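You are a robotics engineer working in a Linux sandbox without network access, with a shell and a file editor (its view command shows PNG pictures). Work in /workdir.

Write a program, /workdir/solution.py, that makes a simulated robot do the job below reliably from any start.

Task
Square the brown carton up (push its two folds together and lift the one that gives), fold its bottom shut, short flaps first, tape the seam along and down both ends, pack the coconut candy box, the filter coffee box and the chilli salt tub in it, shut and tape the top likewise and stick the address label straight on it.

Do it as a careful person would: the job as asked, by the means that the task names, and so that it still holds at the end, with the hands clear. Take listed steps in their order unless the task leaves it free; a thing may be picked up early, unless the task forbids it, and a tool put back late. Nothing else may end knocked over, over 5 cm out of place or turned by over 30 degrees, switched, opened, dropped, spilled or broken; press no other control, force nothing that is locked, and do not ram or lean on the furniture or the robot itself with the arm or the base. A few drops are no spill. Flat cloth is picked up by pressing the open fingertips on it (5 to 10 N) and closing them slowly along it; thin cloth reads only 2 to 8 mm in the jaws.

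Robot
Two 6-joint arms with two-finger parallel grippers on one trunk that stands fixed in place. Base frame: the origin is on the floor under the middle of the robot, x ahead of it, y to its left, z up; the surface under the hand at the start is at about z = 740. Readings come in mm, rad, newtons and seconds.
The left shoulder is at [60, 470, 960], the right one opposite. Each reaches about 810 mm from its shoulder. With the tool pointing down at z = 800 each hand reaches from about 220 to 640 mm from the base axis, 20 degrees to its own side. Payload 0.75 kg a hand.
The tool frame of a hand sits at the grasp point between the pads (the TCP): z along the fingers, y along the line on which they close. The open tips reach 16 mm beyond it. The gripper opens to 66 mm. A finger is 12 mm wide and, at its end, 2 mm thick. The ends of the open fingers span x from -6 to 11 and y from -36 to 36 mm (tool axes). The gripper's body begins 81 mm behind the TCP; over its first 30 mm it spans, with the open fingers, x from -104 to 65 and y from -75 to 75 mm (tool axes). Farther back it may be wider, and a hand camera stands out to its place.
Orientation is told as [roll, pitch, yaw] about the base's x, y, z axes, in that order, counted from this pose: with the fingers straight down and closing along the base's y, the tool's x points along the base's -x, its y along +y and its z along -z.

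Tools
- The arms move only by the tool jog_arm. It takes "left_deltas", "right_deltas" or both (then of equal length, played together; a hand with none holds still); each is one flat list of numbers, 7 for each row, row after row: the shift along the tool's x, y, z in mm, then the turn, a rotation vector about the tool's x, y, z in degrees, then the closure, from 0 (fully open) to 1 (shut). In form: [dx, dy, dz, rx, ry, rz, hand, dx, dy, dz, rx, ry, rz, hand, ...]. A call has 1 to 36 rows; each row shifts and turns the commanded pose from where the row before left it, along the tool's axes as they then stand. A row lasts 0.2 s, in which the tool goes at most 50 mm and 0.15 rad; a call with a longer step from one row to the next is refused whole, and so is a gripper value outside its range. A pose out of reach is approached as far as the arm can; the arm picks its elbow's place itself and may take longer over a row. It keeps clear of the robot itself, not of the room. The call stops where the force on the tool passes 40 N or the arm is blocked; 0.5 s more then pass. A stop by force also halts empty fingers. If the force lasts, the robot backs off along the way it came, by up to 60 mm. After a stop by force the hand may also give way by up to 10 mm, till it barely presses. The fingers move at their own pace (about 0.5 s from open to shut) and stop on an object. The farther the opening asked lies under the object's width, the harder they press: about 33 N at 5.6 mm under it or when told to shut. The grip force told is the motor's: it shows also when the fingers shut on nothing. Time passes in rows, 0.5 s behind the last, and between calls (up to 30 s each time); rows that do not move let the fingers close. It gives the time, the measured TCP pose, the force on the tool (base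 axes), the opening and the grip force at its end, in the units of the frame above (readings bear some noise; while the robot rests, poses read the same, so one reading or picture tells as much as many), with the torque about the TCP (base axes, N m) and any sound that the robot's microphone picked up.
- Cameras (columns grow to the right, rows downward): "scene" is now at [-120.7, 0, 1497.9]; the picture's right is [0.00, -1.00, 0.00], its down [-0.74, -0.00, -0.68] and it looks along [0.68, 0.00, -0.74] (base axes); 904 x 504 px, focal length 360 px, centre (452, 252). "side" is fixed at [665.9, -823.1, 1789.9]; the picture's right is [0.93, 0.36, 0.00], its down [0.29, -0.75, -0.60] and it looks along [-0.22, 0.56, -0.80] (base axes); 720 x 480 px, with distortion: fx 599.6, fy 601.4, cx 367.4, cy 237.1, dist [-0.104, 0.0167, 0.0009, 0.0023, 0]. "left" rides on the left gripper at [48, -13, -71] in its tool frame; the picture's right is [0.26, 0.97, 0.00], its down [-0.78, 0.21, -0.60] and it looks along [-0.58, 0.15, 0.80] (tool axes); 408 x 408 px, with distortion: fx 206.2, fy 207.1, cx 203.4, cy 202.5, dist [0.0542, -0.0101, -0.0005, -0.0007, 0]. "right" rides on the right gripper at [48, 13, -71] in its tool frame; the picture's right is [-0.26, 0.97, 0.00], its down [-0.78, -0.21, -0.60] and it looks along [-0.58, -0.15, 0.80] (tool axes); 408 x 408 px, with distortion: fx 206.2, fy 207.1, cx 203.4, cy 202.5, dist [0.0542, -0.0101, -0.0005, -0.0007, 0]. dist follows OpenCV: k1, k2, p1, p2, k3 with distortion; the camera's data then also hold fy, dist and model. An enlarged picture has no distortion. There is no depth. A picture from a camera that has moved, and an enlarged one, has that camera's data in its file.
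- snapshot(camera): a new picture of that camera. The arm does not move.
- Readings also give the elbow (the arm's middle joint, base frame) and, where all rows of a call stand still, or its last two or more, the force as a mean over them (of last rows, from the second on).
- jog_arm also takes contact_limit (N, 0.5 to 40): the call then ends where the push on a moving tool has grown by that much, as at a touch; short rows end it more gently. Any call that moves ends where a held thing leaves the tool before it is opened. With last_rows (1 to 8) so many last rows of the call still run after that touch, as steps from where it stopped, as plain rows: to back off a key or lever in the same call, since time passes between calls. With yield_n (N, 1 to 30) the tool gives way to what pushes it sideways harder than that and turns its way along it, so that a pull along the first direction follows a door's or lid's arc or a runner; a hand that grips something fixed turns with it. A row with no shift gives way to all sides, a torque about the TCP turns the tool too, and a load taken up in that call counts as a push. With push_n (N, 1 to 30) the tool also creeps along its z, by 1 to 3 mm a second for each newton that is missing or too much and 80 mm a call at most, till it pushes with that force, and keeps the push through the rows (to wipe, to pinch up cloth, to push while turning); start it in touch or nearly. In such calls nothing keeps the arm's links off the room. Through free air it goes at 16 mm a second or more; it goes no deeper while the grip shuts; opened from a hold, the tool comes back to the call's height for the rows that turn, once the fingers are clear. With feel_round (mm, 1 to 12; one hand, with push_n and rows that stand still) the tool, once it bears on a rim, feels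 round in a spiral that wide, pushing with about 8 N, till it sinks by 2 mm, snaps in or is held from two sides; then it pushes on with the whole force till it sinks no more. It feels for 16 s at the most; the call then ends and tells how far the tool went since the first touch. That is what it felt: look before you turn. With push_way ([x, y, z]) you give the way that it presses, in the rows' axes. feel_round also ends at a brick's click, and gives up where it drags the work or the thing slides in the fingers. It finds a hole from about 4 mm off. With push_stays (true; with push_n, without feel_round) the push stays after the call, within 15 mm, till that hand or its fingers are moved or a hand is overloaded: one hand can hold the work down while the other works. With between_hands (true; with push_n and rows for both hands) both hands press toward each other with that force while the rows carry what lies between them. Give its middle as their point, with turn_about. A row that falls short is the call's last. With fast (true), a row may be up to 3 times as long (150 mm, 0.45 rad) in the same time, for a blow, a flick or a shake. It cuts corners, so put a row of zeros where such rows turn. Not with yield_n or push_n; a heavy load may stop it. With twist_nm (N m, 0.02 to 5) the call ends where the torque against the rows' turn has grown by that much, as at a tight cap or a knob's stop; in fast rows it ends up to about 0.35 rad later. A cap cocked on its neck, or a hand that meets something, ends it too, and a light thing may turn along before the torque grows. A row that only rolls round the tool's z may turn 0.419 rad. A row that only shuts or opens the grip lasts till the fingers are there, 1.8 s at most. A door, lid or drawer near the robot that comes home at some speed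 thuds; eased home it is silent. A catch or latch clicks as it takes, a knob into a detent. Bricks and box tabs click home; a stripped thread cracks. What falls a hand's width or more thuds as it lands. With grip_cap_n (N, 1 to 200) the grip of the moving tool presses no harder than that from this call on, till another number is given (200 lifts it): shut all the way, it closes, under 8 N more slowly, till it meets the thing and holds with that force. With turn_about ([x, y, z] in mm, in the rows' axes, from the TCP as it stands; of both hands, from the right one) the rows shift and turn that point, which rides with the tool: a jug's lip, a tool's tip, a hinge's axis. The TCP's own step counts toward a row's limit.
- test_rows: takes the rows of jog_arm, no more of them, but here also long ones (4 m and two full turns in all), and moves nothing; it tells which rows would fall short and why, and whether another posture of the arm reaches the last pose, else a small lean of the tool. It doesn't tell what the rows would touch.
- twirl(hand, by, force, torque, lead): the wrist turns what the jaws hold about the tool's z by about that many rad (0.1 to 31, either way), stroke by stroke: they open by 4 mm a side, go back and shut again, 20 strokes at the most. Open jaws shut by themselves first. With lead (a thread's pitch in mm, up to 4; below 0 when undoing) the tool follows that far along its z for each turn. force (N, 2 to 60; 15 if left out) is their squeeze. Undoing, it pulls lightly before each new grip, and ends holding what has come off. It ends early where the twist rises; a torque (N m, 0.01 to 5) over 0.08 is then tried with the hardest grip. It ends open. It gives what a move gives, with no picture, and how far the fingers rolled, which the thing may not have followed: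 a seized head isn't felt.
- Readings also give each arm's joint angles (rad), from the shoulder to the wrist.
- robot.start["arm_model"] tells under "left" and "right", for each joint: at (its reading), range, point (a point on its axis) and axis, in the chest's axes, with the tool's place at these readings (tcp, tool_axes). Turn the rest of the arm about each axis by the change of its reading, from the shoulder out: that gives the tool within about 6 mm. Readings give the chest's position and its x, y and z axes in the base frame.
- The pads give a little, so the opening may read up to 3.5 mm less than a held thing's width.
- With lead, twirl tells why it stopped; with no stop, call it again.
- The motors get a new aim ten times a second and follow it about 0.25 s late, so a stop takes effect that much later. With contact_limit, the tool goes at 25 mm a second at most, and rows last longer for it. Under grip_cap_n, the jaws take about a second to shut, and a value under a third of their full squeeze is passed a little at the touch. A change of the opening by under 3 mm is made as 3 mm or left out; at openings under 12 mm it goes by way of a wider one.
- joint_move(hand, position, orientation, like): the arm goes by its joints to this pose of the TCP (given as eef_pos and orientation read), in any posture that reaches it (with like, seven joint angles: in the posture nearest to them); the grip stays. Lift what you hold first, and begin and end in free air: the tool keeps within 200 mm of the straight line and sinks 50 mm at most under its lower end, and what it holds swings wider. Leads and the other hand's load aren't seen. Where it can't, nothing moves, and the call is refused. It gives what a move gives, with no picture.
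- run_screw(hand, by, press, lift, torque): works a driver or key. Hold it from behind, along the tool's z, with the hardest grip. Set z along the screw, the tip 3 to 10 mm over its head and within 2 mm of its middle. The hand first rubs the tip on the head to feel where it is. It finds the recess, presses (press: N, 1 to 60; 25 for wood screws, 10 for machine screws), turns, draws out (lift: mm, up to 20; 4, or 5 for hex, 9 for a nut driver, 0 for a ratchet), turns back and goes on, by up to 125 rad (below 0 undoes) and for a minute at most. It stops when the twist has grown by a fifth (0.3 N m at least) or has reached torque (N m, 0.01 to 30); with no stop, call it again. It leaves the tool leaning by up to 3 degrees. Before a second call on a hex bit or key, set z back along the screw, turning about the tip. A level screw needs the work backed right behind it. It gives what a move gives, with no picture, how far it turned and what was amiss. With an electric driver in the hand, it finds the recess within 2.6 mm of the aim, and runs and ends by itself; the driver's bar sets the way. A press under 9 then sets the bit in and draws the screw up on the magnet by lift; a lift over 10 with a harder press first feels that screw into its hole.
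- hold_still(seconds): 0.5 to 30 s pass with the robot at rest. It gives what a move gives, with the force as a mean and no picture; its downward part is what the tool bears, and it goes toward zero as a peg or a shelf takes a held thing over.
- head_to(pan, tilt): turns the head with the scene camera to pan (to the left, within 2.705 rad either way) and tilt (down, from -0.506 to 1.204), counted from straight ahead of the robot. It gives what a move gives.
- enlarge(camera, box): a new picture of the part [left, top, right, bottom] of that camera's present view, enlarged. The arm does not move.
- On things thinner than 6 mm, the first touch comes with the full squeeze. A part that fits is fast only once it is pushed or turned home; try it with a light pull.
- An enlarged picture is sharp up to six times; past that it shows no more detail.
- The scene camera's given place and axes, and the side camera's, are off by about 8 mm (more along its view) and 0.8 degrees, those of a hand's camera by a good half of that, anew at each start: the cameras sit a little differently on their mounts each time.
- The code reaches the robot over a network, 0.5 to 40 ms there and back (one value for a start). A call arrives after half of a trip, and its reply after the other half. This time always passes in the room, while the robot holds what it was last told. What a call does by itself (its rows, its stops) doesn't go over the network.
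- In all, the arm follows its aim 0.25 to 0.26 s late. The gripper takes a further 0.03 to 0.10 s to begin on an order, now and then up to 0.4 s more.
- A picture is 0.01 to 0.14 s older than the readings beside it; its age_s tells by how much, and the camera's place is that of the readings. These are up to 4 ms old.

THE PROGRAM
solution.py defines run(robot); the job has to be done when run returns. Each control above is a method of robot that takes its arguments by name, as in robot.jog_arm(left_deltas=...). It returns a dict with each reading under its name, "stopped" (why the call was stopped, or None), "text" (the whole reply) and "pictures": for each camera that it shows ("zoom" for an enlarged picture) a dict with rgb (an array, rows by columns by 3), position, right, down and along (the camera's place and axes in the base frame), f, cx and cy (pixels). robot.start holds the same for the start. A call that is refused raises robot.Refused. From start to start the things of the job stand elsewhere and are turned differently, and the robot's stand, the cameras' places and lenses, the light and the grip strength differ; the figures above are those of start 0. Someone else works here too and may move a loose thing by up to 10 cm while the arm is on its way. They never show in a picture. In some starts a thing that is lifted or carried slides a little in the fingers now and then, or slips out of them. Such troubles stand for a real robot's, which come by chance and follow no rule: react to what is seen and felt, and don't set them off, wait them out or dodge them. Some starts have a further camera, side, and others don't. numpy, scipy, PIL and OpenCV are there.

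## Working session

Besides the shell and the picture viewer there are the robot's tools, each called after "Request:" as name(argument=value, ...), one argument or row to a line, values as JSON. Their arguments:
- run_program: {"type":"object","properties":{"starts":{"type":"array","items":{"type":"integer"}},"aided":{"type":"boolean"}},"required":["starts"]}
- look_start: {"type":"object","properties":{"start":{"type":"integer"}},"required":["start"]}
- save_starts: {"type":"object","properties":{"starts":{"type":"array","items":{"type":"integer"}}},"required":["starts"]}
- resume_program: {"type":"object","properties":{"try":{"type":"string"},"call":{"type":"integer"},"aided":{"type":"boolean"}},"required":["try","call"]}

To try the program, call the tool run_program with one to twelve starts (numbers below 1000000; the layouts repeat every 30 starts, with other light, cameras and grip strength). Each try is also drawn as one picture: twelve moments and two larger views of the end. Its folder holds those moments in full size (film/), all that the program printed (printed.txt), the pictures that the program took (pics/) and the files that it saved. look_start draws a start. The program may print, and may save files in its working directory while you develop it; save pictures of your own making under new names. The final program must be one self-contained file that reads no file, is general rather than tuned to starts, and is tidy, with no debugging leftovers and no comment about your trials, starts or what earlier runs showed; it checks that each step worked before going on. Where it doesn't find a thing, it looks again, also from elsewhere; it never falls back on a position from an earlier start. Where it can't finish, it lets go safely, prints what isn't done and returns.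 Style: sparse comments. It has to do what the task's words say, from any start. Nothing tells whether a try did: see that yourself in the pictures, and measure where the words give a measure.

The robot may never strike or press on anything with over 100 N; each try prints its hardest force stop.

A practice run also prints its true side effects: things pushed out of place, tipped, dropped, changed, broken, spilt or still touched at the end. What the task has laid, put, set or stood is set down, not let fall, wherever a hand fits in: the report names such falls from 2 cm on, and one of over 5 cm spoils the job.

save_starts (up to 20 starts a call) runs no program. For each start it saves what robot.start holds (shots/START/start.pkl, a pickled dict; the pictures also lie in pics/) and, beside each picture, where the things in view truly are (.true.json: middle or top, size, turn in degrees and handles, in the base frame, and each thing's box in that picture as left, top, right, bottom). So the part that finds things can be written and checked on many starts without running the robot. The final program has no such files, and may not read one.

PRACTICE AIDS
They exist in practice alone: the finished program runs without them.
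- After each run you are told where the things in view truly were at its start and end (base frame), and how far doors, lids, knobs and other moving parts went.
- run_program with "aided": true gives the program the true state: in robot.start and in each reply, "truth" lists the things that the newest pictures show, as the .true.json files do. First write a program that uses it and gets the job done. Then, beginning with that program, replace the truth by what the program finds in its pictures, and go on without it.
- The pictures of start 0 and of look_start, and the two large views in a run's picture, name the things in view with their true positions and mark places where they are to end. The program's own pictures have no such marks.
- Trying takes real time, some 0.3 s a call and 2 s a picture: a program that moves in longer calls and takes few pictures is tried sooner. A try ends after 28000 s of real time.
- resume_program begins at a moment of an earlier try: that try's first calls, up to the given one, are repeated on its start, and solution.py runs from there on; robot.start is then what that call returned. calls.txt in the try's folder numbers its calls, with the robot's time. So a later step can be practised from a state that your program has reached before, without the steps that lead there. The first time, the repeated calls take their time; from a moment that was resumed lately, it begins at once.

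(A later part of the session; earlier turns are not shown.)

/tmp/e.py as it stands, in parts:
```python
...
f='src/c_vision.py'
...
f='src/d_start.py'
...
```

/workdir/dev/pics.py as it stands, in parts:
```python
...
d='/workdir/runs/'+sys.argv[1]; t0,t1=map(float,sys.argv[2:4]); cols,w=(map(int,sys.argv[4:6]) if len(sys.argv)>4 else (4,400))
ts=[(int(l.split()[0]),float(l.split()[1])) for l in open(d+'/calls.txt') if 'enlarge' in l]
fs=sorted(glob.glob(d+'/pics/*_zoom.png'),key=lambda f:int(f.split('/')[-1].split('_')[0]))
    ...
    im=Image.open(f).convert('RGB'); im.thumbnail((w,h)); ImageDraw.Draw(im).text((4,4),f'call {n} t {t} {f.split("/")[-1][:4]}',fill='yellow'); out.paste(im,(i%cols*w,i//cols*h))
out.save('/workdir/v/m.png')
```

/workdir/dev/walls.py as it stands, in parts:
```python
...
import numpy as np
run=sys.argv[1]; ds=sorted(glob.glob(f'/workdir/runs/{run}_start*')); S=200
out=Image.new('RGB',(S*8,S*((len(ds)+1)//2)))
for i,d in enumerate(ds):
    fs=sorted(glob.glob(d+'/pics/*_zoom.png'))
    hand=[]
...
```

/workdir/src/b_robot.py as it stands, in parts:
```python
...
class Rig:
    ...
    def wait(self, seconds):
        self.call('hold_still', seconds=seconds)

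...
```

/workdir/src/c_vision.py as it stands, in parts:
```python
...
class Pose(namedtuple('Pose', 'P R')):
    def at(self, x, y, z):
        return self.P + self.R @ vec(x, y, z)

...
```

```bash
cd /workdir && cat src/a_geom.py src/d_start.py
```

```text
"""Erects a carton, tapes its bottom, packs three goods, tapes its top and labels it.

Lengths are in mm, forces in N, angles in degrees except for joints.
"""
import math
import re
from collections import namedtuple
from contextlib import contextmanager, suppress
from functools import partial

import cv2
import numpy as np
from scipy.optimize import least_squares
from scipy.spatial.transform import Rotation


class Failed(Exception):
    """A step did not work."""


TROUBLES = Failed, ValueError, ArithmeticError, cv2.error


# ---------------------------------------------------------------- geometry

X, Y, Z = np.eye(3)
ZERO = np.zeros(3)
DEG = math.pi / 180
DOWN = np.diag([-1., 1., -1.])


def vec(*a):
    return np.array(a, float)


def norm(v):
    return float(np.linalg.norm(v))


def unit(v):
    return v / norm(v)


def sin(a):
    return math.sin(a * DEG)


def cos(a):
    return math.cos(a * DEG)


def heading(v):
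    return math.atan2(v[1], v[0]) / DEG


def wrap(a, period=360):
    return (a + period / 2) % period - period / 2


def rot(v):
    return cv2.Rodrigues(np.asarray(v, float).reshape(3, 1))[0]


def rotvec(R):
    return Rotation.from_matrix(R).as_rotvec()


def Rx(a):
    return rot(X * a * DEG)


def Ry(a):
    return rot(Y * a * DEG)


def Rz(a):
    return rot(Z * a * DEG)


def frame(z, x):
    z = unit(z)
    x = unit(x - z * (x @ z))
    return np.column_stack([x, np.cross(z, x), z])


def aimed(azimuth, dip):
    """Tool axes with the fingers pointing that way and closing on a level line."""
    return Rz(azimuth) @ Ry(dip - 90) @ DOWN


def cuboid(xs, ys, zs):
    return np.array([(x, y, z) for x in xs for y in ys for z in zs], float)


def cylinder(x, y, radius, zs):
    return np.array([(x + radius * cos(a), y + radius * sin(a), z) for a in range(0, 360, 15) for z in zs])


# ---------------------------------------------------------------- arm model

SHOULDER = {'left': vec(60, 470, 960), 'right': vec(60, -470, 960)}
JOINT_SIGN = {'left': vec(-1, 1, 1, -1, 1, -1), 'right': np.ones(6)}
LOW = vec(-3.054, -1.815, .4, -3.054, -1.832, -3.054)
HIGH = vec(3.054, 1.221, 3.106, 3.054, 2.199, 3.054)
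STIFFNESS = vec(80, 250, 220, 50, 60, 22)
UPPER, FOREARM, HAND = vec(59.55, 0, 300), 300, 200
PARKED = vec(0, -.35, 1.6)
TIP = vec(3, 0, 16)
OPEN = 66


def chain(side, q):
    """TCP, tool axes, elbow and wrist."""
    R = rot(Z * q[0]) @ rot(Y * q[1])
    elbow = SHOULDER[side] + R @ UPPER
    R = R @ rot(Y * q[2])
    wrist = elbow + R[:, 2] * FOREARM
    R = R @ rot(Z * q[3]) @ rot(Y * q[4]) @ rot(Z * q[5])
    return wrist + R[:, 2] * HAND, R, elbow, wrist


def postures(side, p, R):
    """Joints for both ways of bending the wrist; none if out of reach."""
    w = p - R[:, 2] * HAND - SHOULDER[side]
    upper, crook = norm(UPPER), math.atan2(UPPER[0], UPPER[2])
    c = (w @ w - upper ** 2 - FOREARM ** 2) / (2 * FOREARM * upper)
    if abs(c) > 1:
        return []
    bend = math.acos(c)
    q0, q2 = math.atan2(w[1], w[0]), bend + crook
    q1 = math.atan2(math.hypot(w[0], w[1]), w[2]) - math.atan2(FOREARM * math.sin(bend), upper + FOREARM * c) - crook
    M = (rot(Z * q0) @ rot(Y * (q1 + q2))).T @ R
    q4 = math.acos(np.clip(M[2, 2], -1, 1))
    return [vec(q0, q1, q2, math.atan2(s * M[1, 2], s * M[0, 2]), s * q4, math.atan2(s * M[2, 1], -s * M[2, 0]))
            for s in (1, -1)]


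def nearest_posture(side, p, R, q):
    options = [q + wrap(o - q, 2 * math.pi) for o in postures(side, p, R)]
    return min(options, key=lambda o: np.abs(o - q).sum(), default=None)


def torques(side, q, point, force):
    """Joint torques (N m) of a force that acts at a point of the tool."""
    p, R, elbow, wrist = chain(side, q)
    A = rot(Z * q[0])
    B = A @ rot(Y * (q[1] + q[2]))
    axes = np.array([Z, A[:, 1], A[:, 1], B[:, 2], (B @ rot(Z * q[3]))[:, 1], R[:, 2]])
    pivots = np.array([SHOULDER[side]] * 2 + [elbow] + [wrist] * 3)
    return np.cross(axes, p + R @ point - pivots) @ force / 1000


def lag(side, q, sense):
    """How far gravity and friction keep the soft joints from their aim."""
    wrist, hand = (torques(side, q, -Z * back, -Z) for back in (HAND, HAND / 2))
    upper = .6 * (chain(side, q)[2] - SHOULDER[side]) @ rot(Z * q[0])[:, 0] / 1000 + .5 * wrist[1] + hand[1]
    sag = vec(0, 21.4 * upper, 28.6 * (.3 * wrist[2] + hand[2]), 83.7 * hand[3], 39.3 * hand[4], 0)
    return (sag - sense * vec(4.7, .8 + 14.3 * abs(upper), 8.3, 3.7, 2.3, 6.1)) / 1000


# ---------------------------------------------------------------- finding the bearings

HEAD = -.06, .87
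SHOWING = [(0, .4, 2.8, -.8, -1.5, -.8), (.1, -.2, 2.4, -1.7, -1.3, -.1), (-.1, .5, 1.9, -1.9, -1.5, -.2),
           (.7, .8, 1.3, -1.9, -1.2, .2), (1, .9, 1.1, -1.3, -1, -.1), (1, .7, 1.6, -.7, -.8, .2),
           (1, .9, .8, 1.2, 1, -1.8), (.4, .1, 1.8, .6, 1.6, -1.8)]
EXPECTED_ERROR = np.r_[6, 6, 9, .01, .01, .01, np.tile(np.r_[vec(1.4, .6, .6, 3.5, .9, 3.5) * DEG, 3, 3, 3], 2)]
RESTING = vec(0, 1.2, 0)


def assume(rig, x):
    rig.camera_error, rig.left.zero, rig.left.mount, rig.right.zero, rig.right.mount = np.split(
        x * EXPECTED_ERROR, (6, 12, 15, 21))


def adjust(job):
    """Solve for the camera's mounting and the arms' errors, from the fingertips seen and the table touched."""
    rig = job.rig

    def misses(x):
        assume(rig, x)
        out = []
        for side, motors, gap, picture, finger, pixel in job.sightings:
            arm, sight = getattr(rig, side), Sight(picture, rig.camera_error)
            way = arm.way_at(motors + arm.zero)
            out += list((sight.project(way.P + way.R[:, 1] * finger * gap / 2) - pixel) / sight.scale(way.P))
        for side, motors in job.touches:
            arm = getattr(rig, side)
            way = arm.way_at(motors + arm.zero)
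            out += [way.P[2] - 3 * abs(way.R[2, 0]) - TABLE] * 3
        return np.r_[out, x * .7]

    plans = [arm.plan - arm.zero for arm in rig.arms]
    for loss in ('soft_l1', 'cauchy'):
        job.errors = least_squares(misses, job.errors, loss=loss, f_scale=3, max_nfev=12).x
    spread = np.median(np.abs(misses(job.errors)[:-len(job.errors)]))
    for arm, plan in zip(rig.arms, plans):
        arm.plan = plan + arm.zero
        arm.goal = arm.way_at(arm.plan)
    rig.wide.correct(rig.camera_error)
    print('cal', len(job.sightings), spread.round(2), rig.camera_error[:3].round(1), *[f'{(a.zero / DEG).round(1)} {a.mount.round(1)}' for a in rig.arms]) if job.touches else 0  # DEV
    return spread


def calibrate(job):
    """Show the fingertips to the scene camera in several postures."""
    rig = job.rig
    rig.park()
    rig.face(*HEAD)
    rig.table_colour = find_table_colour(rig.wide.rgb)
    shots = []
    for arm in rig.arms:
        poses = np.array(SHOWING) * JOINT_SIGN[arm.side]
        arm.jump(np.r_[PARKED, poses[0, 3:]])
        for q in poses:
            arm.jump(q)
            shots.append((arm, arm.motors, arm.gap, rig.look(arm.now.P, 280)))
        arm.park()
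        arm.jump(np.r_[PARKED, RESTING])
    for reach in (70, 20, 6):
        job.sightings = []
        for arm, motors, gap, sight in shots:
            sight.correct(rig.camera_error)
            job.sightings += [(arm.side, motors, gap, dict(sight.picture, rgb=None), *tip)
                              for tip in sight.fingertips(arm.way_at(motors + arm.zero).opened(gap), reach)]
        spread = adjust(job) if job.sightings else 9
    if spread > 2 or min(sum(s[0] == arm.side for s in job.sightings) for arm in rig.arms) < 7:
        raise Failed('the fingertips are not seen clearly')


def touch_table(job):
    """Lower both hands until they rest on the table, and correct the arms' heights by that."""
    rig = job.rig
    heights = {arm: [arm.now.P[2]] for arm in rig.arms}
    for _ in range(14):
        rig.play({arm: [arm.goal.moved(-Z * 2.5)] for arm in heights})
        for arm, zs in list(heights.items()):
            zs.append(arm.now.P[2])
            if len(zs) > 3 and zs[-4] - zs[-1] < 2.2:
                job.touches += [(arm.side, arm.motors)] * bool(zs[-1] < TABLE + 8.5)
                print('touch', arm.side, vec(*zs).round(1), 'aim', arm.goal.P[2].round(1), end='; ')  # DEV
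                del heights[arm]
        if not heights:
            return adjust(job)
    raise Failed('the table is not felt')


def search(rig, find, near=None, height=260):
    """Look for a thing about the place where it should be, then everywhere, then with the arms and the head moved."""
    if near is not None:
        try:
            return find(rig.look(near, height))
        except Failed:
            pass
    try:
        return find(rig.look(vec(430, -80, TABLE), 760))
    except Failed:
        pass
    for pan in (.3, -.4):
        rig.face(pan, HEAD[1])
        try:
            return find(rig.look(vec(430, 700 * pan, TABLE), 760))
        except Failed as failure:
            reason = failure
        finally:
            rig.face(*HEAD)
    raise reason


class Job:
    """What is known of the things, and how often the present step has been tried."""

    def __init__(self, rig):
        self.rig, self.left, self.right = rig, rig.left, rig.right
        self.edge = self.work = self.lying = self.box = self.label = None
        self.gun = self.gun_home = self.gun_left = self.carried = None
        self.goods, self.packed, self.sightings, self.touches = {}, [], [], []
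        self.errors = np.zeros(len(EXPECTED_ERROR))
        self.folded, self.taped, self.tries = False, False, 0


def obstacles(job, but=None, carton=True):
    """Blocks to keep clear of: goods, the label and its feeder, the tape gun and the standing carton."""
    gun, label = job.gun_home, job.label
    blocks = [(pose, vec(*good[2:5]) / 2) for good, pose in job.goods.items() if good != but]
    blocks += [(label, vec(58, 39, 4)), (Pose(label.at(26, 0, -35), label.R), vec(61, 62, 38)),
               (Pose(gun.at(0, -25, 0), gun.R), vec(155, 22, 18))]
    blocks += [(Pose(gun.at(*HUB), Rz(a)), vec(54, 22, 26)) for a in (0, 45, 90, 135)]
    return blocks + [(job.box, vec(88, 118, 135))] * bool(carton and job.box)


def see_flat(job):
    x, y, yaw = search(job.rig, find_flat)
    job.lying = vec(x, y, yaw, 2, 0)
    return Pose(vec(x, y, TABLE), Rz(yaw))


def see_label(job):
    near = job.label and job.label.P
    job.label = search(job.rig, lambda sight: find_label(sight, LABEL_HEIGHT, lambda p: p[1] > -50), near)
    return job.label


def see_goods(job):
    """Look for the goods that are not packed yet."""
    carton = job.box.place(carton_shape(90, STRAIGHT, SHUT)) if job.box else lying_shape(*job.lying)
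    ignored = [*carton, job.gun_home.place(np.vstack([GUN_HANDLE, GUN_ROLL]))]
    known = {good.name: pose.P for good, pose in job.goods.items()}
    job.goods = dict(search(job.rig, lambda sight: find_good(sight, good, ignored), known.get(good.name))
                     for good in GOODS if all(good.name != other.name for other in job.packed))


def survey(job):
    rig = job.rig
    calibrate(job)
    job.edge = search(rig, find_table_edge)
    job.work = vec(np.clip(job.edge + 90, 365, 410), WORK_Y, TABLE)
    job.gun_home = job.gun_left = search(rig, find_gun)
    see_flat(job)
    see_label(job)
    see_goods(job)
    compare(job); print('edge', job.edge)  # DEV
```

```bash
cd /workdir && sed -n 120,200p dev/tail.py; grep -h "carried\|gripped" runs/108_start199/log.txt | cut -c1-220; ls -d runs/*/ | sed 's/_start.*//' | uniq -c | tail -32 | tr '\n' ' '
```

```text
    h = getattr(job.rig, 'heard', []); job.rig.heard = []; M = R.T @ G.R
    return f"{(R.T @ (G.at(140, -50, 0) - P)).round()} psi {math.atan2(M[1, 0], -M[2, 0]) / DEG:.0f} tilt {M[0, 0] / DEG:.0f} F{job.right.F.round()} box {(P - job.box.P).round()} {h or ''}"
def truth_good(job, good, pose):
    T = truth(job)
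    if good.name not in T: return ''
    g = T[good.name]
    return f"| good {(pose.R.T @ (vec(*g['centre']) - pose.P)).round()} yaw {wrap(g['yaw'] - pose.yaw, 180):.0f} tilt {g.get('tilt')}"
def truth_label(job, pose):
    g = truth(job).get('address label')
    return g and f"| label {(pose.R.T @ (vec(*g['centre']) - pose.P)).round()} yaw {wrap(g['yaw'] + 90 - pose.yaw, 180):.0f} tilt {g.get('tilt')}"
_arm_init = Arm.__init__
def _init(self, rig, side, reply):
    _arm_init(self, rig, side, reply if side in reply['pictures'] else dict(reply, pictures={side: {'rgb': np.random.randint(0, 255, (9, 9, 3))}}))
Arm.__init__ = _init
def trace(job, what):
    r = job.right; b = job.box
    print(what, 'aim', ((r.goal.P - b.P) @ b.R).round(), 'lag', ((r.now.P - r.goal.P) @ b.R).round(), f'w{r.gap:.0f}', 'true', roller(job))
gripped (0, 85, 0) l [-2 0 -1] F[4 -1 3] w51 r [3 -2 -8] F[0 1 -3] w58
carried l [0 1 -3] F[2 -2 5] w51 r [3 -2 -7] F[1 0 -1] w58 | good [-1 -2 -3] yaw 30 tilt 0 | true [362 -221 792] 0.0 tilt
gripped (0, 65, 0) l [2 -1 -5] F[3 0 2] w64 r [0 -1 -3] F[1 4 4] w52
carried l [1 -1 -6] F[3 -1 1] w64 r [1 -1 4] F[-4 -3 12] w51 | good [2 -2 3] yaw 0 tilt 1 | true [362 -220 792] 0.0 tilt
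gripped (30, 65, 0) l [1 -1 -5] F[2 -1 0] w64 r [-2 -2 -7] F[-4 -10 3] w52
carried l [0 0 -5] F[2 0 1] w64 r [-2 1 1] F[2 0 3] w52 | good [-4 -1 2] yaw -16 tilt 2 | true [362 -220 792] 0.0 tilt
gripped (0, 65, 14) l [4 -2 -11] F[2 -2 -1] w16 r [0 -5 -5] F[-9 -13 2] w49
carried l [3 -1 -10] F[1 -1 -1] w16 r [0 7 8] F[-6 -3 12] w49 | good [-14 4 12] yaw -2 tilt 16 | true [362 -220 792] 0.0 tilt
      1 runs/077       1 runs/078       1 runs/079       1 runs/080       1 runs/081       4 runs/082       1 runs/083       1 runs/084       1 runs/085       6 runs/086       8 runs/087       1 runs/088       8 runs/089      12 runs/090       3 runs/091      12 runs/092       3 runs/093       8 runs/094       6 runs/095       6 runs/096      12 runs/097      12 runs/098       3 runs/099       6 runs/100       5 runs/101       4 runs/102      12 runs/103       6 runs/104       8 runs/105       6 runs/106      12 runs/107       2 runs/108 
```

```bash
cd /workdir && sed -n 1,260p src/c_vision.py
```

```text
# ---------------------------------------------------------------- shapes

TABLE, WORK_Y = 740, -220
HALF_LENGTH, HALF_WIDTH, BOARD, FLAP = 110, 80, 3, 80
LONG_HINGE, SHORT_HINGE = 51, 47
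STRAIGHT, SHUT = (0, 0, 0, 0), (90, 90, 90, 90)

GUN_HEIGHT = 769
GRIP, HUB, ROLLER = vec(-85, -17, 0), vec(35, 9, 0), vec(140, -50, 0)
GUN_HANDLE = cuboid((-153, -23), (-28, -6), (-16, 16))
GUN_ROLL = cylinder(*HUB[:2], 54, (-24, 24))
GUN_DISC = cylinder(*HUB[:2], 33, (24,))
GUN_NOSE = np.vstack([cylinder(*ROLLER[:2], 11, (-24, 24)), cuboid((70,), (-30, 20), (-24,))])
GUN_PLATE = np.array([(x, y, -29) for x, y in ((-42, -34), (-42, 26), (70, 26), (150, -47), (142, -58))], float)
GUN_RESTS = [(np.eye(3), GUN_HEIGHT), (Rx(180), 766),
             (Ry(-21) @ Rx(-90), 789), (Ry(48) @ Rx(-90), 827), (Ry(-6.5) @ Rx(90), 786)]
GUN_ON_TRUNK = [(Ry(20) @ Rx(-23), 803)]

LABEL_HEIGHT = 815
LABEL = cuboid((-57, 57), (-38, 38), (0,))

Good = namedtuple('Good', 'name colour length width height axis')
CANDY = Good('coconut candy box', 'green', 110, 50, 34, None)
COFFEE = Good('filter coffee box', 'red', 90, 52, 40, None)
TUB = Good('chilli salt tub', 'card', 54, 54, 46, 'z')
GOODS = CANDY, COFFEE, TUB

HAND_BODY = np.vstack([cuboid((-37, 20), range(-75, 76, 30), (-75, -97)), cuboid((-100, -70), (-22, 22), (-94,)),
                       cuboid((-113, 60), (-22, 22), (-117,)), cuboid((60,), (0,), (-75,)),
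                       cuboid((-35, 35), (-35, 35), (-140, -200))])
FINGER_SECTIONS = (0, 6, 2, 16), (-4, 9, 7, 6), (-8, 12, 12, -4), (-17, 20, 22, -27), (-27, 27, 26, -50)


class Pose(namedtuple('Pose', 'P R')):
    def at(self, x, y, z):
        return self.P + self.R @ vec(x, y, z)

    def place(self, points):
        return self.P + points @ self.R.T

    @property
    def yaw(self):
        return heading(self.R[:, 1]) - 90


TRUNK = Pose(vec(0, 0, 900), np.eye(3)), vec(170, 700, 300)
TRUNK_TOP = cuboid((60, 175), (-600, 0), (837,))


def on_its_side(good):
    return good._replace(width=good.height, height=good.width, axis=good.axis and 'y')


def good_shape(good):
    x, y, z = (vec(-.5, .5) * size for size in good[2:5])
    if good.axis == 'z':
        return cylinder(0, 0, x[1], z)
    return cylinder(0, 0, x[1], y) @ Rx(90) if good.axis else cuboid(x, y, z)


def carton_shape(corner, upper, lower):
    """The panels of the carton: y along its length, z along the tube; flaps in the order far, left, near, right."""
    across = vec(sin(corner), -cos(corner), 0) * HALF_WIDTH
    corners = [across - Y * HALF_LENGTH, across + Y * HALF_LENGTH, Y * HALF_LENGTH - across, -Y * HALF_LENGTH - across]
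    panels = []
    for i, hinge in enumerate((LONG_HINGE, SHORT_HINGE) * 2):
        a, b = corners[i], corners[(i + 1) % 4]
        along = unit(b - a)
        out = vec(along[1], -along[0], 0)
        edge = np.array([a - along * 2, b + along * 2])
        panels.append(np.vstack([edge + Z * z + out * t for z in (hinge, -hinge) for t in (0, BOARD)]))
        edge = np.array([a + along * 2, b - along * 2])
        for up, fold in ((Z, upper[i]), (-Z, lower[i])):
            way, face = up * cos(fold) - out * sin(fold), out * cos(fold) + up * sin(fold)
            panels.append(np.vstack([edge + up * hinge + way * r + face * t for r in (0, FLAP) for t in (0, BOARD)]))
    return np.array(panels)


def lying_shape(x, y, yaw, corner, tilt=0):
    """The carton on its side, by the middle of the wall that it lies on; tilt lifts it about its left fold."""
    R = Rz(yaw) @ Rx(-tilt)
    fold = vec(x, y, TABLE + BOARD) + Rz(yaw) @ Y * HALF_LENGTH
    centre = fold + R @ vec(0, -HALF_LENGTH - HALF_WIDTH * cos(corner), HALF_WIDTH * sin(corner))
    return Pose(centre, R @ Ry(-90)).place(carton_shape(corner, STRAIGHT, STRAIGHT))


def hand_points(way):
    fingers = [cuboid((back, front), vec(-1, 1) * (way.gap / 2 + thick), (z,)) for back, front, thick, z in FINGER_SECTIONS]
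    return Pose(way.P - way.R @ TIP, way.R).place(np.vstack([*fingers, HAND_BODY]))


def clearance(points, blocks):
    """How near the points come to the blocks (pose, half sizes)."""
    beyond = [np.abs((points - pose.P) @ pose.R) - half for pose, half in blocks]
    return min((np.linalg.norm(np.maximum(d, 0), axis=1) + np.minimum(d.max(1), 0)).min() for d in beyond)


def finger_shape(side, gap, length=1., margin=0.):
    tip = cuboid((-margin, 6 + margin), (-margin, 1 + margin), (16 + margin,))
    root = cuboid((-9 - margin, 14 + margin), (-margin, 9.5 + margin), (-8,))
    return (np.vstack([tip, tip + (root - tip) * length]) + Y * gap / 2) * vec(1, side, 1)


# ---------------------------------------------------------------- vision

def find_table_colour(rgb):
    """The table is the bluest thing in view."""
    logs = np.log(cv2.GaussianBlur(rgb.astype(np.float32), (0, 0), 1.5) + 4).reshape(-1, 3)
    logs = logs[logs[:, 2] > np.percentile(logs[:, 2], 80) - .6]
    blue = logs[:, 2] - logs[:, 0]
    return np.median(logs[blue > np.percentile(blue, 97) - .15], 0)


def covered(masks):
    """Each mask less those that follow it."""
    return [mask * (sum(masks[i + 1:]) == 0) for i, mask in enumerate(masks)]


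class Sight:
    """A picture with its camera; colours are judged against the blue of the table."""

    def __init__(self, picture, error, table_colour=None):
        self.rgb, self.picture = picture['rgb'], picture
        self.focal, self.centre = picture['f'], vec(picture['cx'], picture['cy'])
        self.table_colour, self.classes = table_colour, None
        self.correct(error)

    def correct(self, error):
        axes = np.array([self.picture[k] for k in ('right', 'down', 'along')], float)
        self.origin, self.axes = vec(*self.picture['position']) + error[:3] @ axes, rot(error[3:]) @ axes

    def project(self, P):
        d = (P - self.origin) @ self.axes.T
        return self.centre + self.focal * d[..., :2] / d[..., 2:]

    def shows(self, P):
        u = self.project(P)
        return (u > 0).all() and (u < self.rgb.shape[1::-1]).all()

    def scale(self, P):
        return self.focal / ((P - self.origin) @ self.axes[2])

    def ground(self, u, z):
        ray = np.concatenate([(u - self.centre) / self.focal, np.ones_like(u[..., :1])], -1) @ self.axes
        return self.origin + ray * (z - self.origin[2]) / ray[..., 2:]

    def colour(self, *names):
        if self.classes is None:
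            logs = np.log(cv2.GaussianBlur(self.rgb.astype(np.float32), (0, 0), .8) + 4)
            r, light, b = np.moveaxis(logs - self.table_colour, -1, 0)
            r, b = r - light, b - light
            red = (r > .55) & (b > np.interp(r, (.55, .72, 1.4), (-.42, -.7, -1.04)))
            white = (self.rgb.min(2) > 235) | (light > .25) & (b - r < -.28) & (r > .08) & (r < .4) & (b > -.36)
            card = ~red & ((r > .36) & (b < np.where(light > -.5, -.45, -.64)) | (light > .15) & (r > .15) & (b < -.36))
            self.classes = {'table': ~white & (b - r > -.28) & (b > -.25) & (r > -.2), 'green': (r < .02) & (b < -.42),
                            'red': red, 'white': white, 'card': card, 'orange': card & (r > .74) & (b < -.95),
                            'warm': r + b / 2 > .3}
        return np.any([self.classes[name] for name in names], 0)

    def weight(self, own, others):
        """How much each pixel speaks for a part of those own colours; a colour named again counts again."""
        return sum(self.colour(name) * np.float32(sign) for names, sign in ((own, 1), (others, -1)) for name in names)

    def tint(self, points):
        """The median hue about these points, whatever the light's strength."""
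        u = self.project(points).astype(np.float32)[None]
        logs = np.log(cv2.remap(self.rgb, u[..., 0], u[..., 1], cv2.INTER_LINEAR)[0] + 4.)
        return np.median(logs[:, ::2] - logs[:, 1:2], 0)

    def blobs(self, mask, z, least):
        """Patches of at least that many mm2 at height z, largest first: (area, points on that plane)."""
        mask = cv2.morphologyEx(mask.astype(np.uint8), cv2.MORPH_OPEN, np.ones((3, 3)))
        found = []
        for contour in cv2.findContours(mask, cv2.RETR_EXTERNAL, cv2.CHAIN_APPROX_NONE)[0]:
            points = self.ground(contour[:, 0].astype(float), z)
            area = cv2.contourArea(points[:, :2].astype(np.float32))
            if area > least:
                found.append((area, points))
        return sorted(found, key=lambda blob: -blob[0])

    def draw(self, parts, size=None, corner=0, zoom=1):
        """The silhouette of convex parts, in the picture or in a window of it."""
        mask = np.zeros(size or self.rgb.shape[:2], np.uint8)
        for part in parts:
            u = (self.project(part) - corner) * zoom
            cv2.fillConvexPoly(mask, cv2.convexHull((u * 16).astype(np.int32)), 1, cv2.LINE_8, 4)
        return mask.astype(np.float32)

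    def share(self, parts, *names):
        """Which part of the silhouette has one of these colours."""
        mask = self.draw(parts)
        return float((mask * self.colour(*names)).sum() / max(mask.sum(), 1))

    def explained(self, parts, name):
        """Which part of the patches of that colour that it overlaps the silhouette covers."""
        mask = cv2.dilate(self.draw(parts), np.ones((7, 7))) > 0
        patches = cv2.connectedComponents(cv2.erode(self.colour(name).astype(np.uint8), np.ones((5, 5))))[1]
        overlapped = np.isin(patches, patches[mask & (patches > 0)])
        return float(mask[overlapped].sum()) / max(overlapped.sum(), 1)

    def fit(self, layers, starts, steps, rounds=5, doubt=None, covering=False):
        """Find the parameters for which the silhouettes cover most of their own colours and least of others.

        layers: (parameters -> convex parts, own colours, other colours). doubt: how far the parameters may
        lie from the start. Gives the parameters and how well they fit, 1 at best.
        """
        u = self.project(np.vstack([part for shape, _, _ in layers for s in starts for part in shape(*s)]))
        margin = 20 + .15 * np.ptp(u, axis=0).max()
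        corner, end = (np.clip(bound, 0, self.rgb.shape[1::-1]) for bound in (u.min(0) - margin, u.max(0) + margin))
        extent = np.maximum(end - corner, 20)
        zoom = 360 / math.sqrt(extent.prod())
        size = tuple(int(n) for n in extent * zoom)
        window = np.c_[np.eye(2), -corner] * zoom
        weights = [cv2.warpAffine(self.weight(*colours), window, size).ravel() for _, *colours in layers]

        def masks(x):
            drawn = [self.draw(shape(*x), size[::-1], corner, zoom).ravel() for shape, _, _ in layers]
            return covered(drawn) if covering else drawn

        def gain(x, start):
            total = sum(m @ w for m, w in zip(masks(x), weights))
            return total if doubt is None else total - 20 * (((x - start) / doubt) ** 2).sum()

        def climb(x, start, steps, rounds):
            best, moves = gain(x, start), list(np.diag(steps))
            for _ in range(rounds):
                for _ in range(12):
                    origin = x
                    for move in moves + [None]:
                        move = x - origin if move is None else move
                        for sign in (1, -1):
                            while move.any() and (value := gain(x + sign * move, start)) > best:
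                                x, best = x + sign * move, value
                    if x is origin:
                        break
                moves = [move / 2 for move in moves]
            return best, x, start

        steps = vec(*steps)
        rough = sorted((climb(vec(*s), vec(*s), steps, 1) for s in starts), key=lambda o: -o[0])
        x = max((climb(x, start, steps / 2, rounds - 1) for _, x, start in rough[:3]), key=lambda o: o[0])[1]
        right, known, area = np.sum([(m @ w, m @ np.abs(w), m.sum()) for m, w in zip(masks(x), weights)], 0)
        return x, float(right / max(known, .3 * area, 1))

    def fingertips(self, way, reach):
        """Where the two fingertips of a hand at about `way` show: (side, pixel) for those seen clearly."""
        hand = Pose(way.P - way.R @ TIP, way.R)
        bright = cv2.GaussianBlur(self.rgb, (0, 0), 1).max(2).astype(np.float32)
        levels = vec(.5, .62, .74, .86) * min(np.percentile(bright, 70), 170)
        scale = self.scale(way.P)
        n, span = int(36 * scale), int(reach * scale)
        scores, expected = [], []
        for side in (1, -1):
            u = self.project(hand.at(TIP[0], side * way.gap / 2, TIP[2]))
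            finger, halo, longer = (self.draw([hand.place(finger_shape(side, way.gap, *size))], (2 * n + 1,) * 2, u - n)
                                    for size in ((1, 0), (.9, 3.5), (1.8, 0)))
            halo *= 1 - longer
            patch = cv2.getRectSubPix(bright, (2 * (n + span) + 1,) * 2, tuple(u))
```

```bash
cd /workdir && cat > dev/packed.py <<'E'
# python3 dev/packed.py RUN...: the scene picture just before the top's short flaps are folded
import sys,glob
from PIL import Image, ImageDraw
ims=[]
for run in sys.argv[1:]:
  for d in sorted(glob.glob(f'/workdir/runs/{run}_start*')):
    L=[l.split() for l in open(d+'/calls.txt') if l[0].isdigit()]
    fs=sorted(glob.glob(d+'/pics/*_zoom.png'),key=lambda f:int(f.split('/')[-1].split('_')[0]))
    k=0; at=[]
    for a,b in zip(L,L[1:]):
        if b[3]=='enlarge': k+=1
        if b[3]=='hold_still' and 3.3<float(b[1])-float(a[1])<3.8 and float(b[1])>350: at.append(k)
    if not at: continue
    im=Image.open(fs[at[0]-2]).convert('RGB'); w,h=im.size; im=im.crop((w*.3,h*.15,w*.75,h*.65)).resize((240,150))
    ImageDraw.Draw(im).text((2,2),d.split('/')[-1].replace('_start',' '),fill='yellow'); ims.append(im)
out=Image.new('RGB',(240*8,150*((len(ims)+7)//8)))
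for i,im in enumerate(ims): out.paste(im,(i%8*240,i//8*150))
out.save('/workdir/v/m.png')
E
python3 dev/packed.py 097 098 103 107
```

```text
(no output)
```

View /workdir/v/m.png

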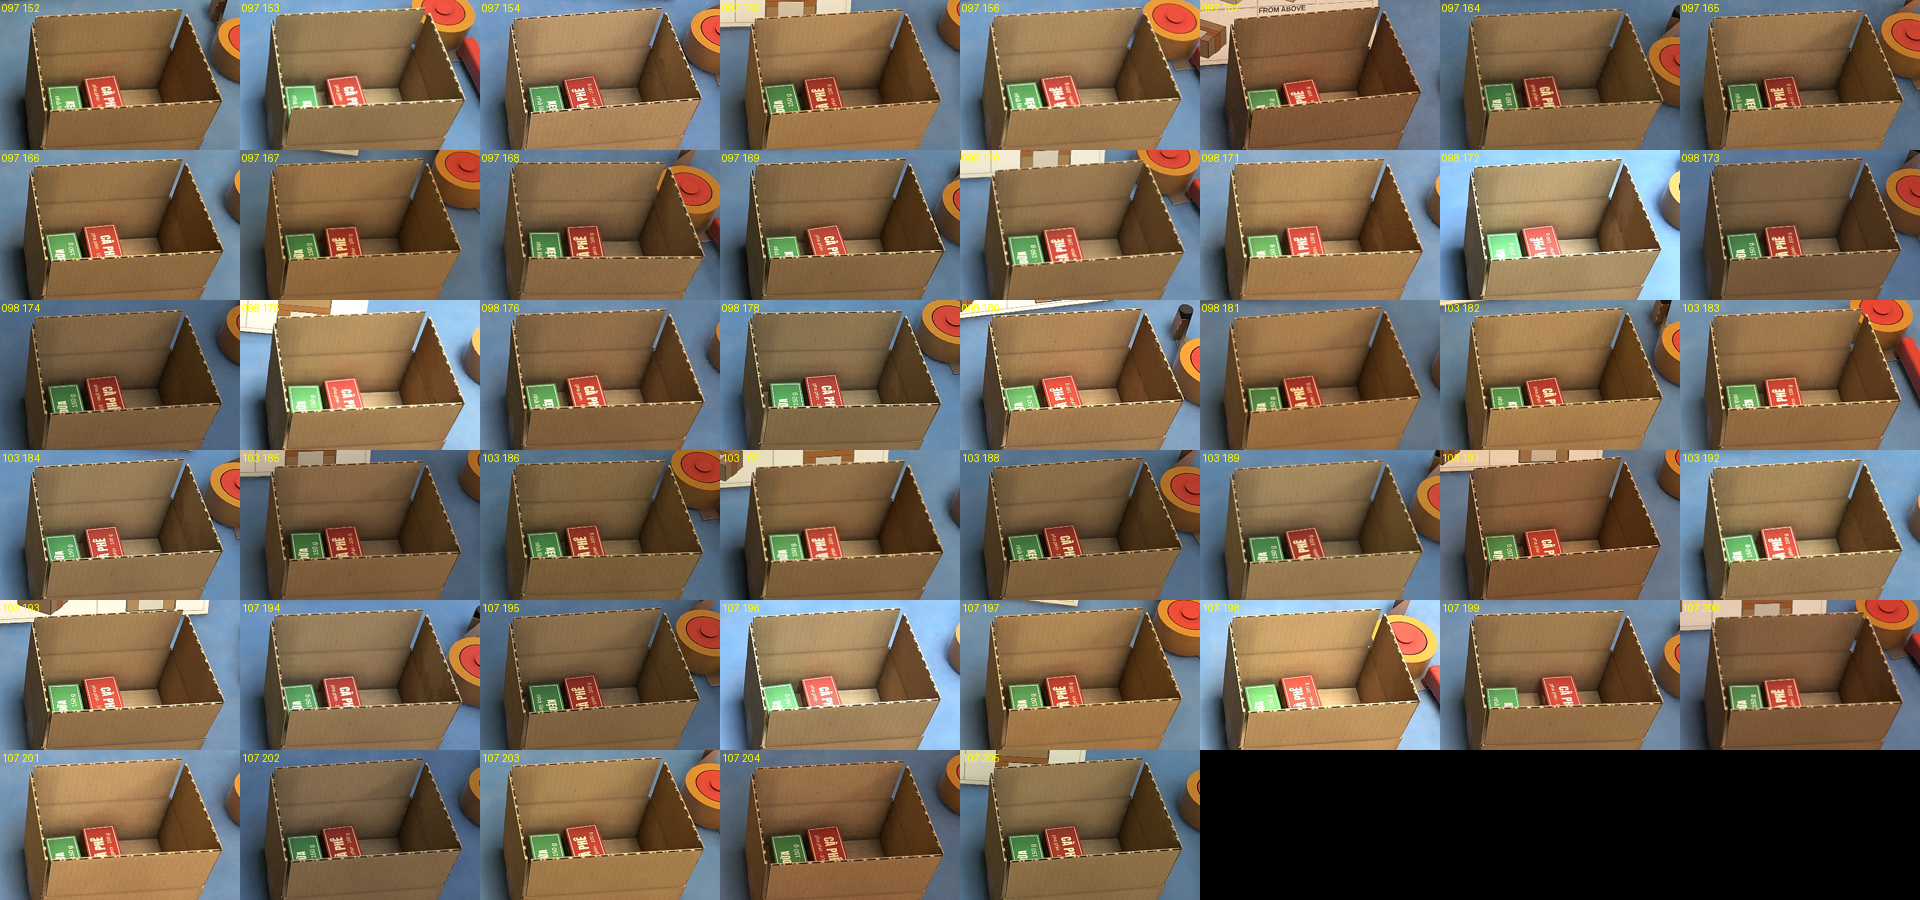

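```bash
cd /workdir && ls runs/*/in[0-9]*.png | tail -30; python3 - <<'E'
import glob
from PIL import Image
fs=sorted(glob.glob('/workdir/runs/*/in[0-9]*.png'))[-8:]
out=Image.new('RGB',(1600,800))
for i,f in enumerate(fs): out.paste(Image.open(f).convert('RGB').resize((400,400)),(i%4*400,i//4*400))
out.save('/workdir/v/m.png')
E
cat mk3.sh mkfinal.sh; cat dev/dry2.py; cat dev/sub.py
```

```text
runs/090_start67/in428.png
runs/090_start67/in480.png
runs/090_start70/in397.png
runs/090_start70/in451.png
runs/090_start70/in503.png
runs/090_start75/in371.png
runs/090_start75/in425.png
runs/090_start75/in477.png
runs/090_start77/in397.png
runs/090_start77/in451.png
runs/090_start77/in480.png
runs/090_start80/in518.png
runs/090_start80/in572.png
runs/090_start80/in624.png
runs/090_start81/in375.png
runs/090_start81/in429.png
runs/090_start81/in481.png
runs/090_start82/in371.png
runs/090_start82/in425.png
runs/090_start82/in477.png
runs/090_start83/in398.png
runs/090_start83/in452.png
runs/090_start84/in447.png
runs/090_start84/in501.png
runs/090_start84/in553.png
runs/090_start88/in398.png
runs/090_start88/in452.png
runs/090_start88/in504.png
runs/095_start17/in562.png
runs/101_start11/in494.png
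#!/bin/bash
# dev build: ./mk3.sh [extra files]   (lines ending '# FINAL' are left out)
cat src/[a-z]_*.py dev/tail.py "$@" | sed 's/^.*# FINAL$//' > solution.py
python3 -c "import solution"
#!/bin/bash
# final build: drops '# DEV' lines
cat src/[a-z]_*.py | grep -v '# DEV$' | sed 's/  # FINAL$//' > solution.py
python3 -c "import solution"
import sys; sys.path.insert(0,'/workdir/dev')
from dry import *
a,b=int(sys.argv[1]),int(sys.argv[2])
for i in range(a,b):
    worst={}
    for seed in range(3):
        for o in dry(i,seed):
            if o.startswith('FAIL'): worst[o]=0
            else:
                k,v=o.split('='); worst[k]=min(int(v),worst.get(k,99))
    print(i,*[f'{k}={v}' for k,v in worst.items() if 'room' not in k and 'swing' not in k],sep=' ',flush=True)
def sub(fn,a,b):
    s=open(fn).read(); assert s.count(a)==1,(fn,s.count(a),a); open(fn,'w').write(s.replace(a,b))
def between(fn,a,b,new):
    s=open(fn).read(); i=s.index(a); j=s.index(b,i+1) if b else len(s); open(fn,'w').write(s[:i]+new+s[j:])
```

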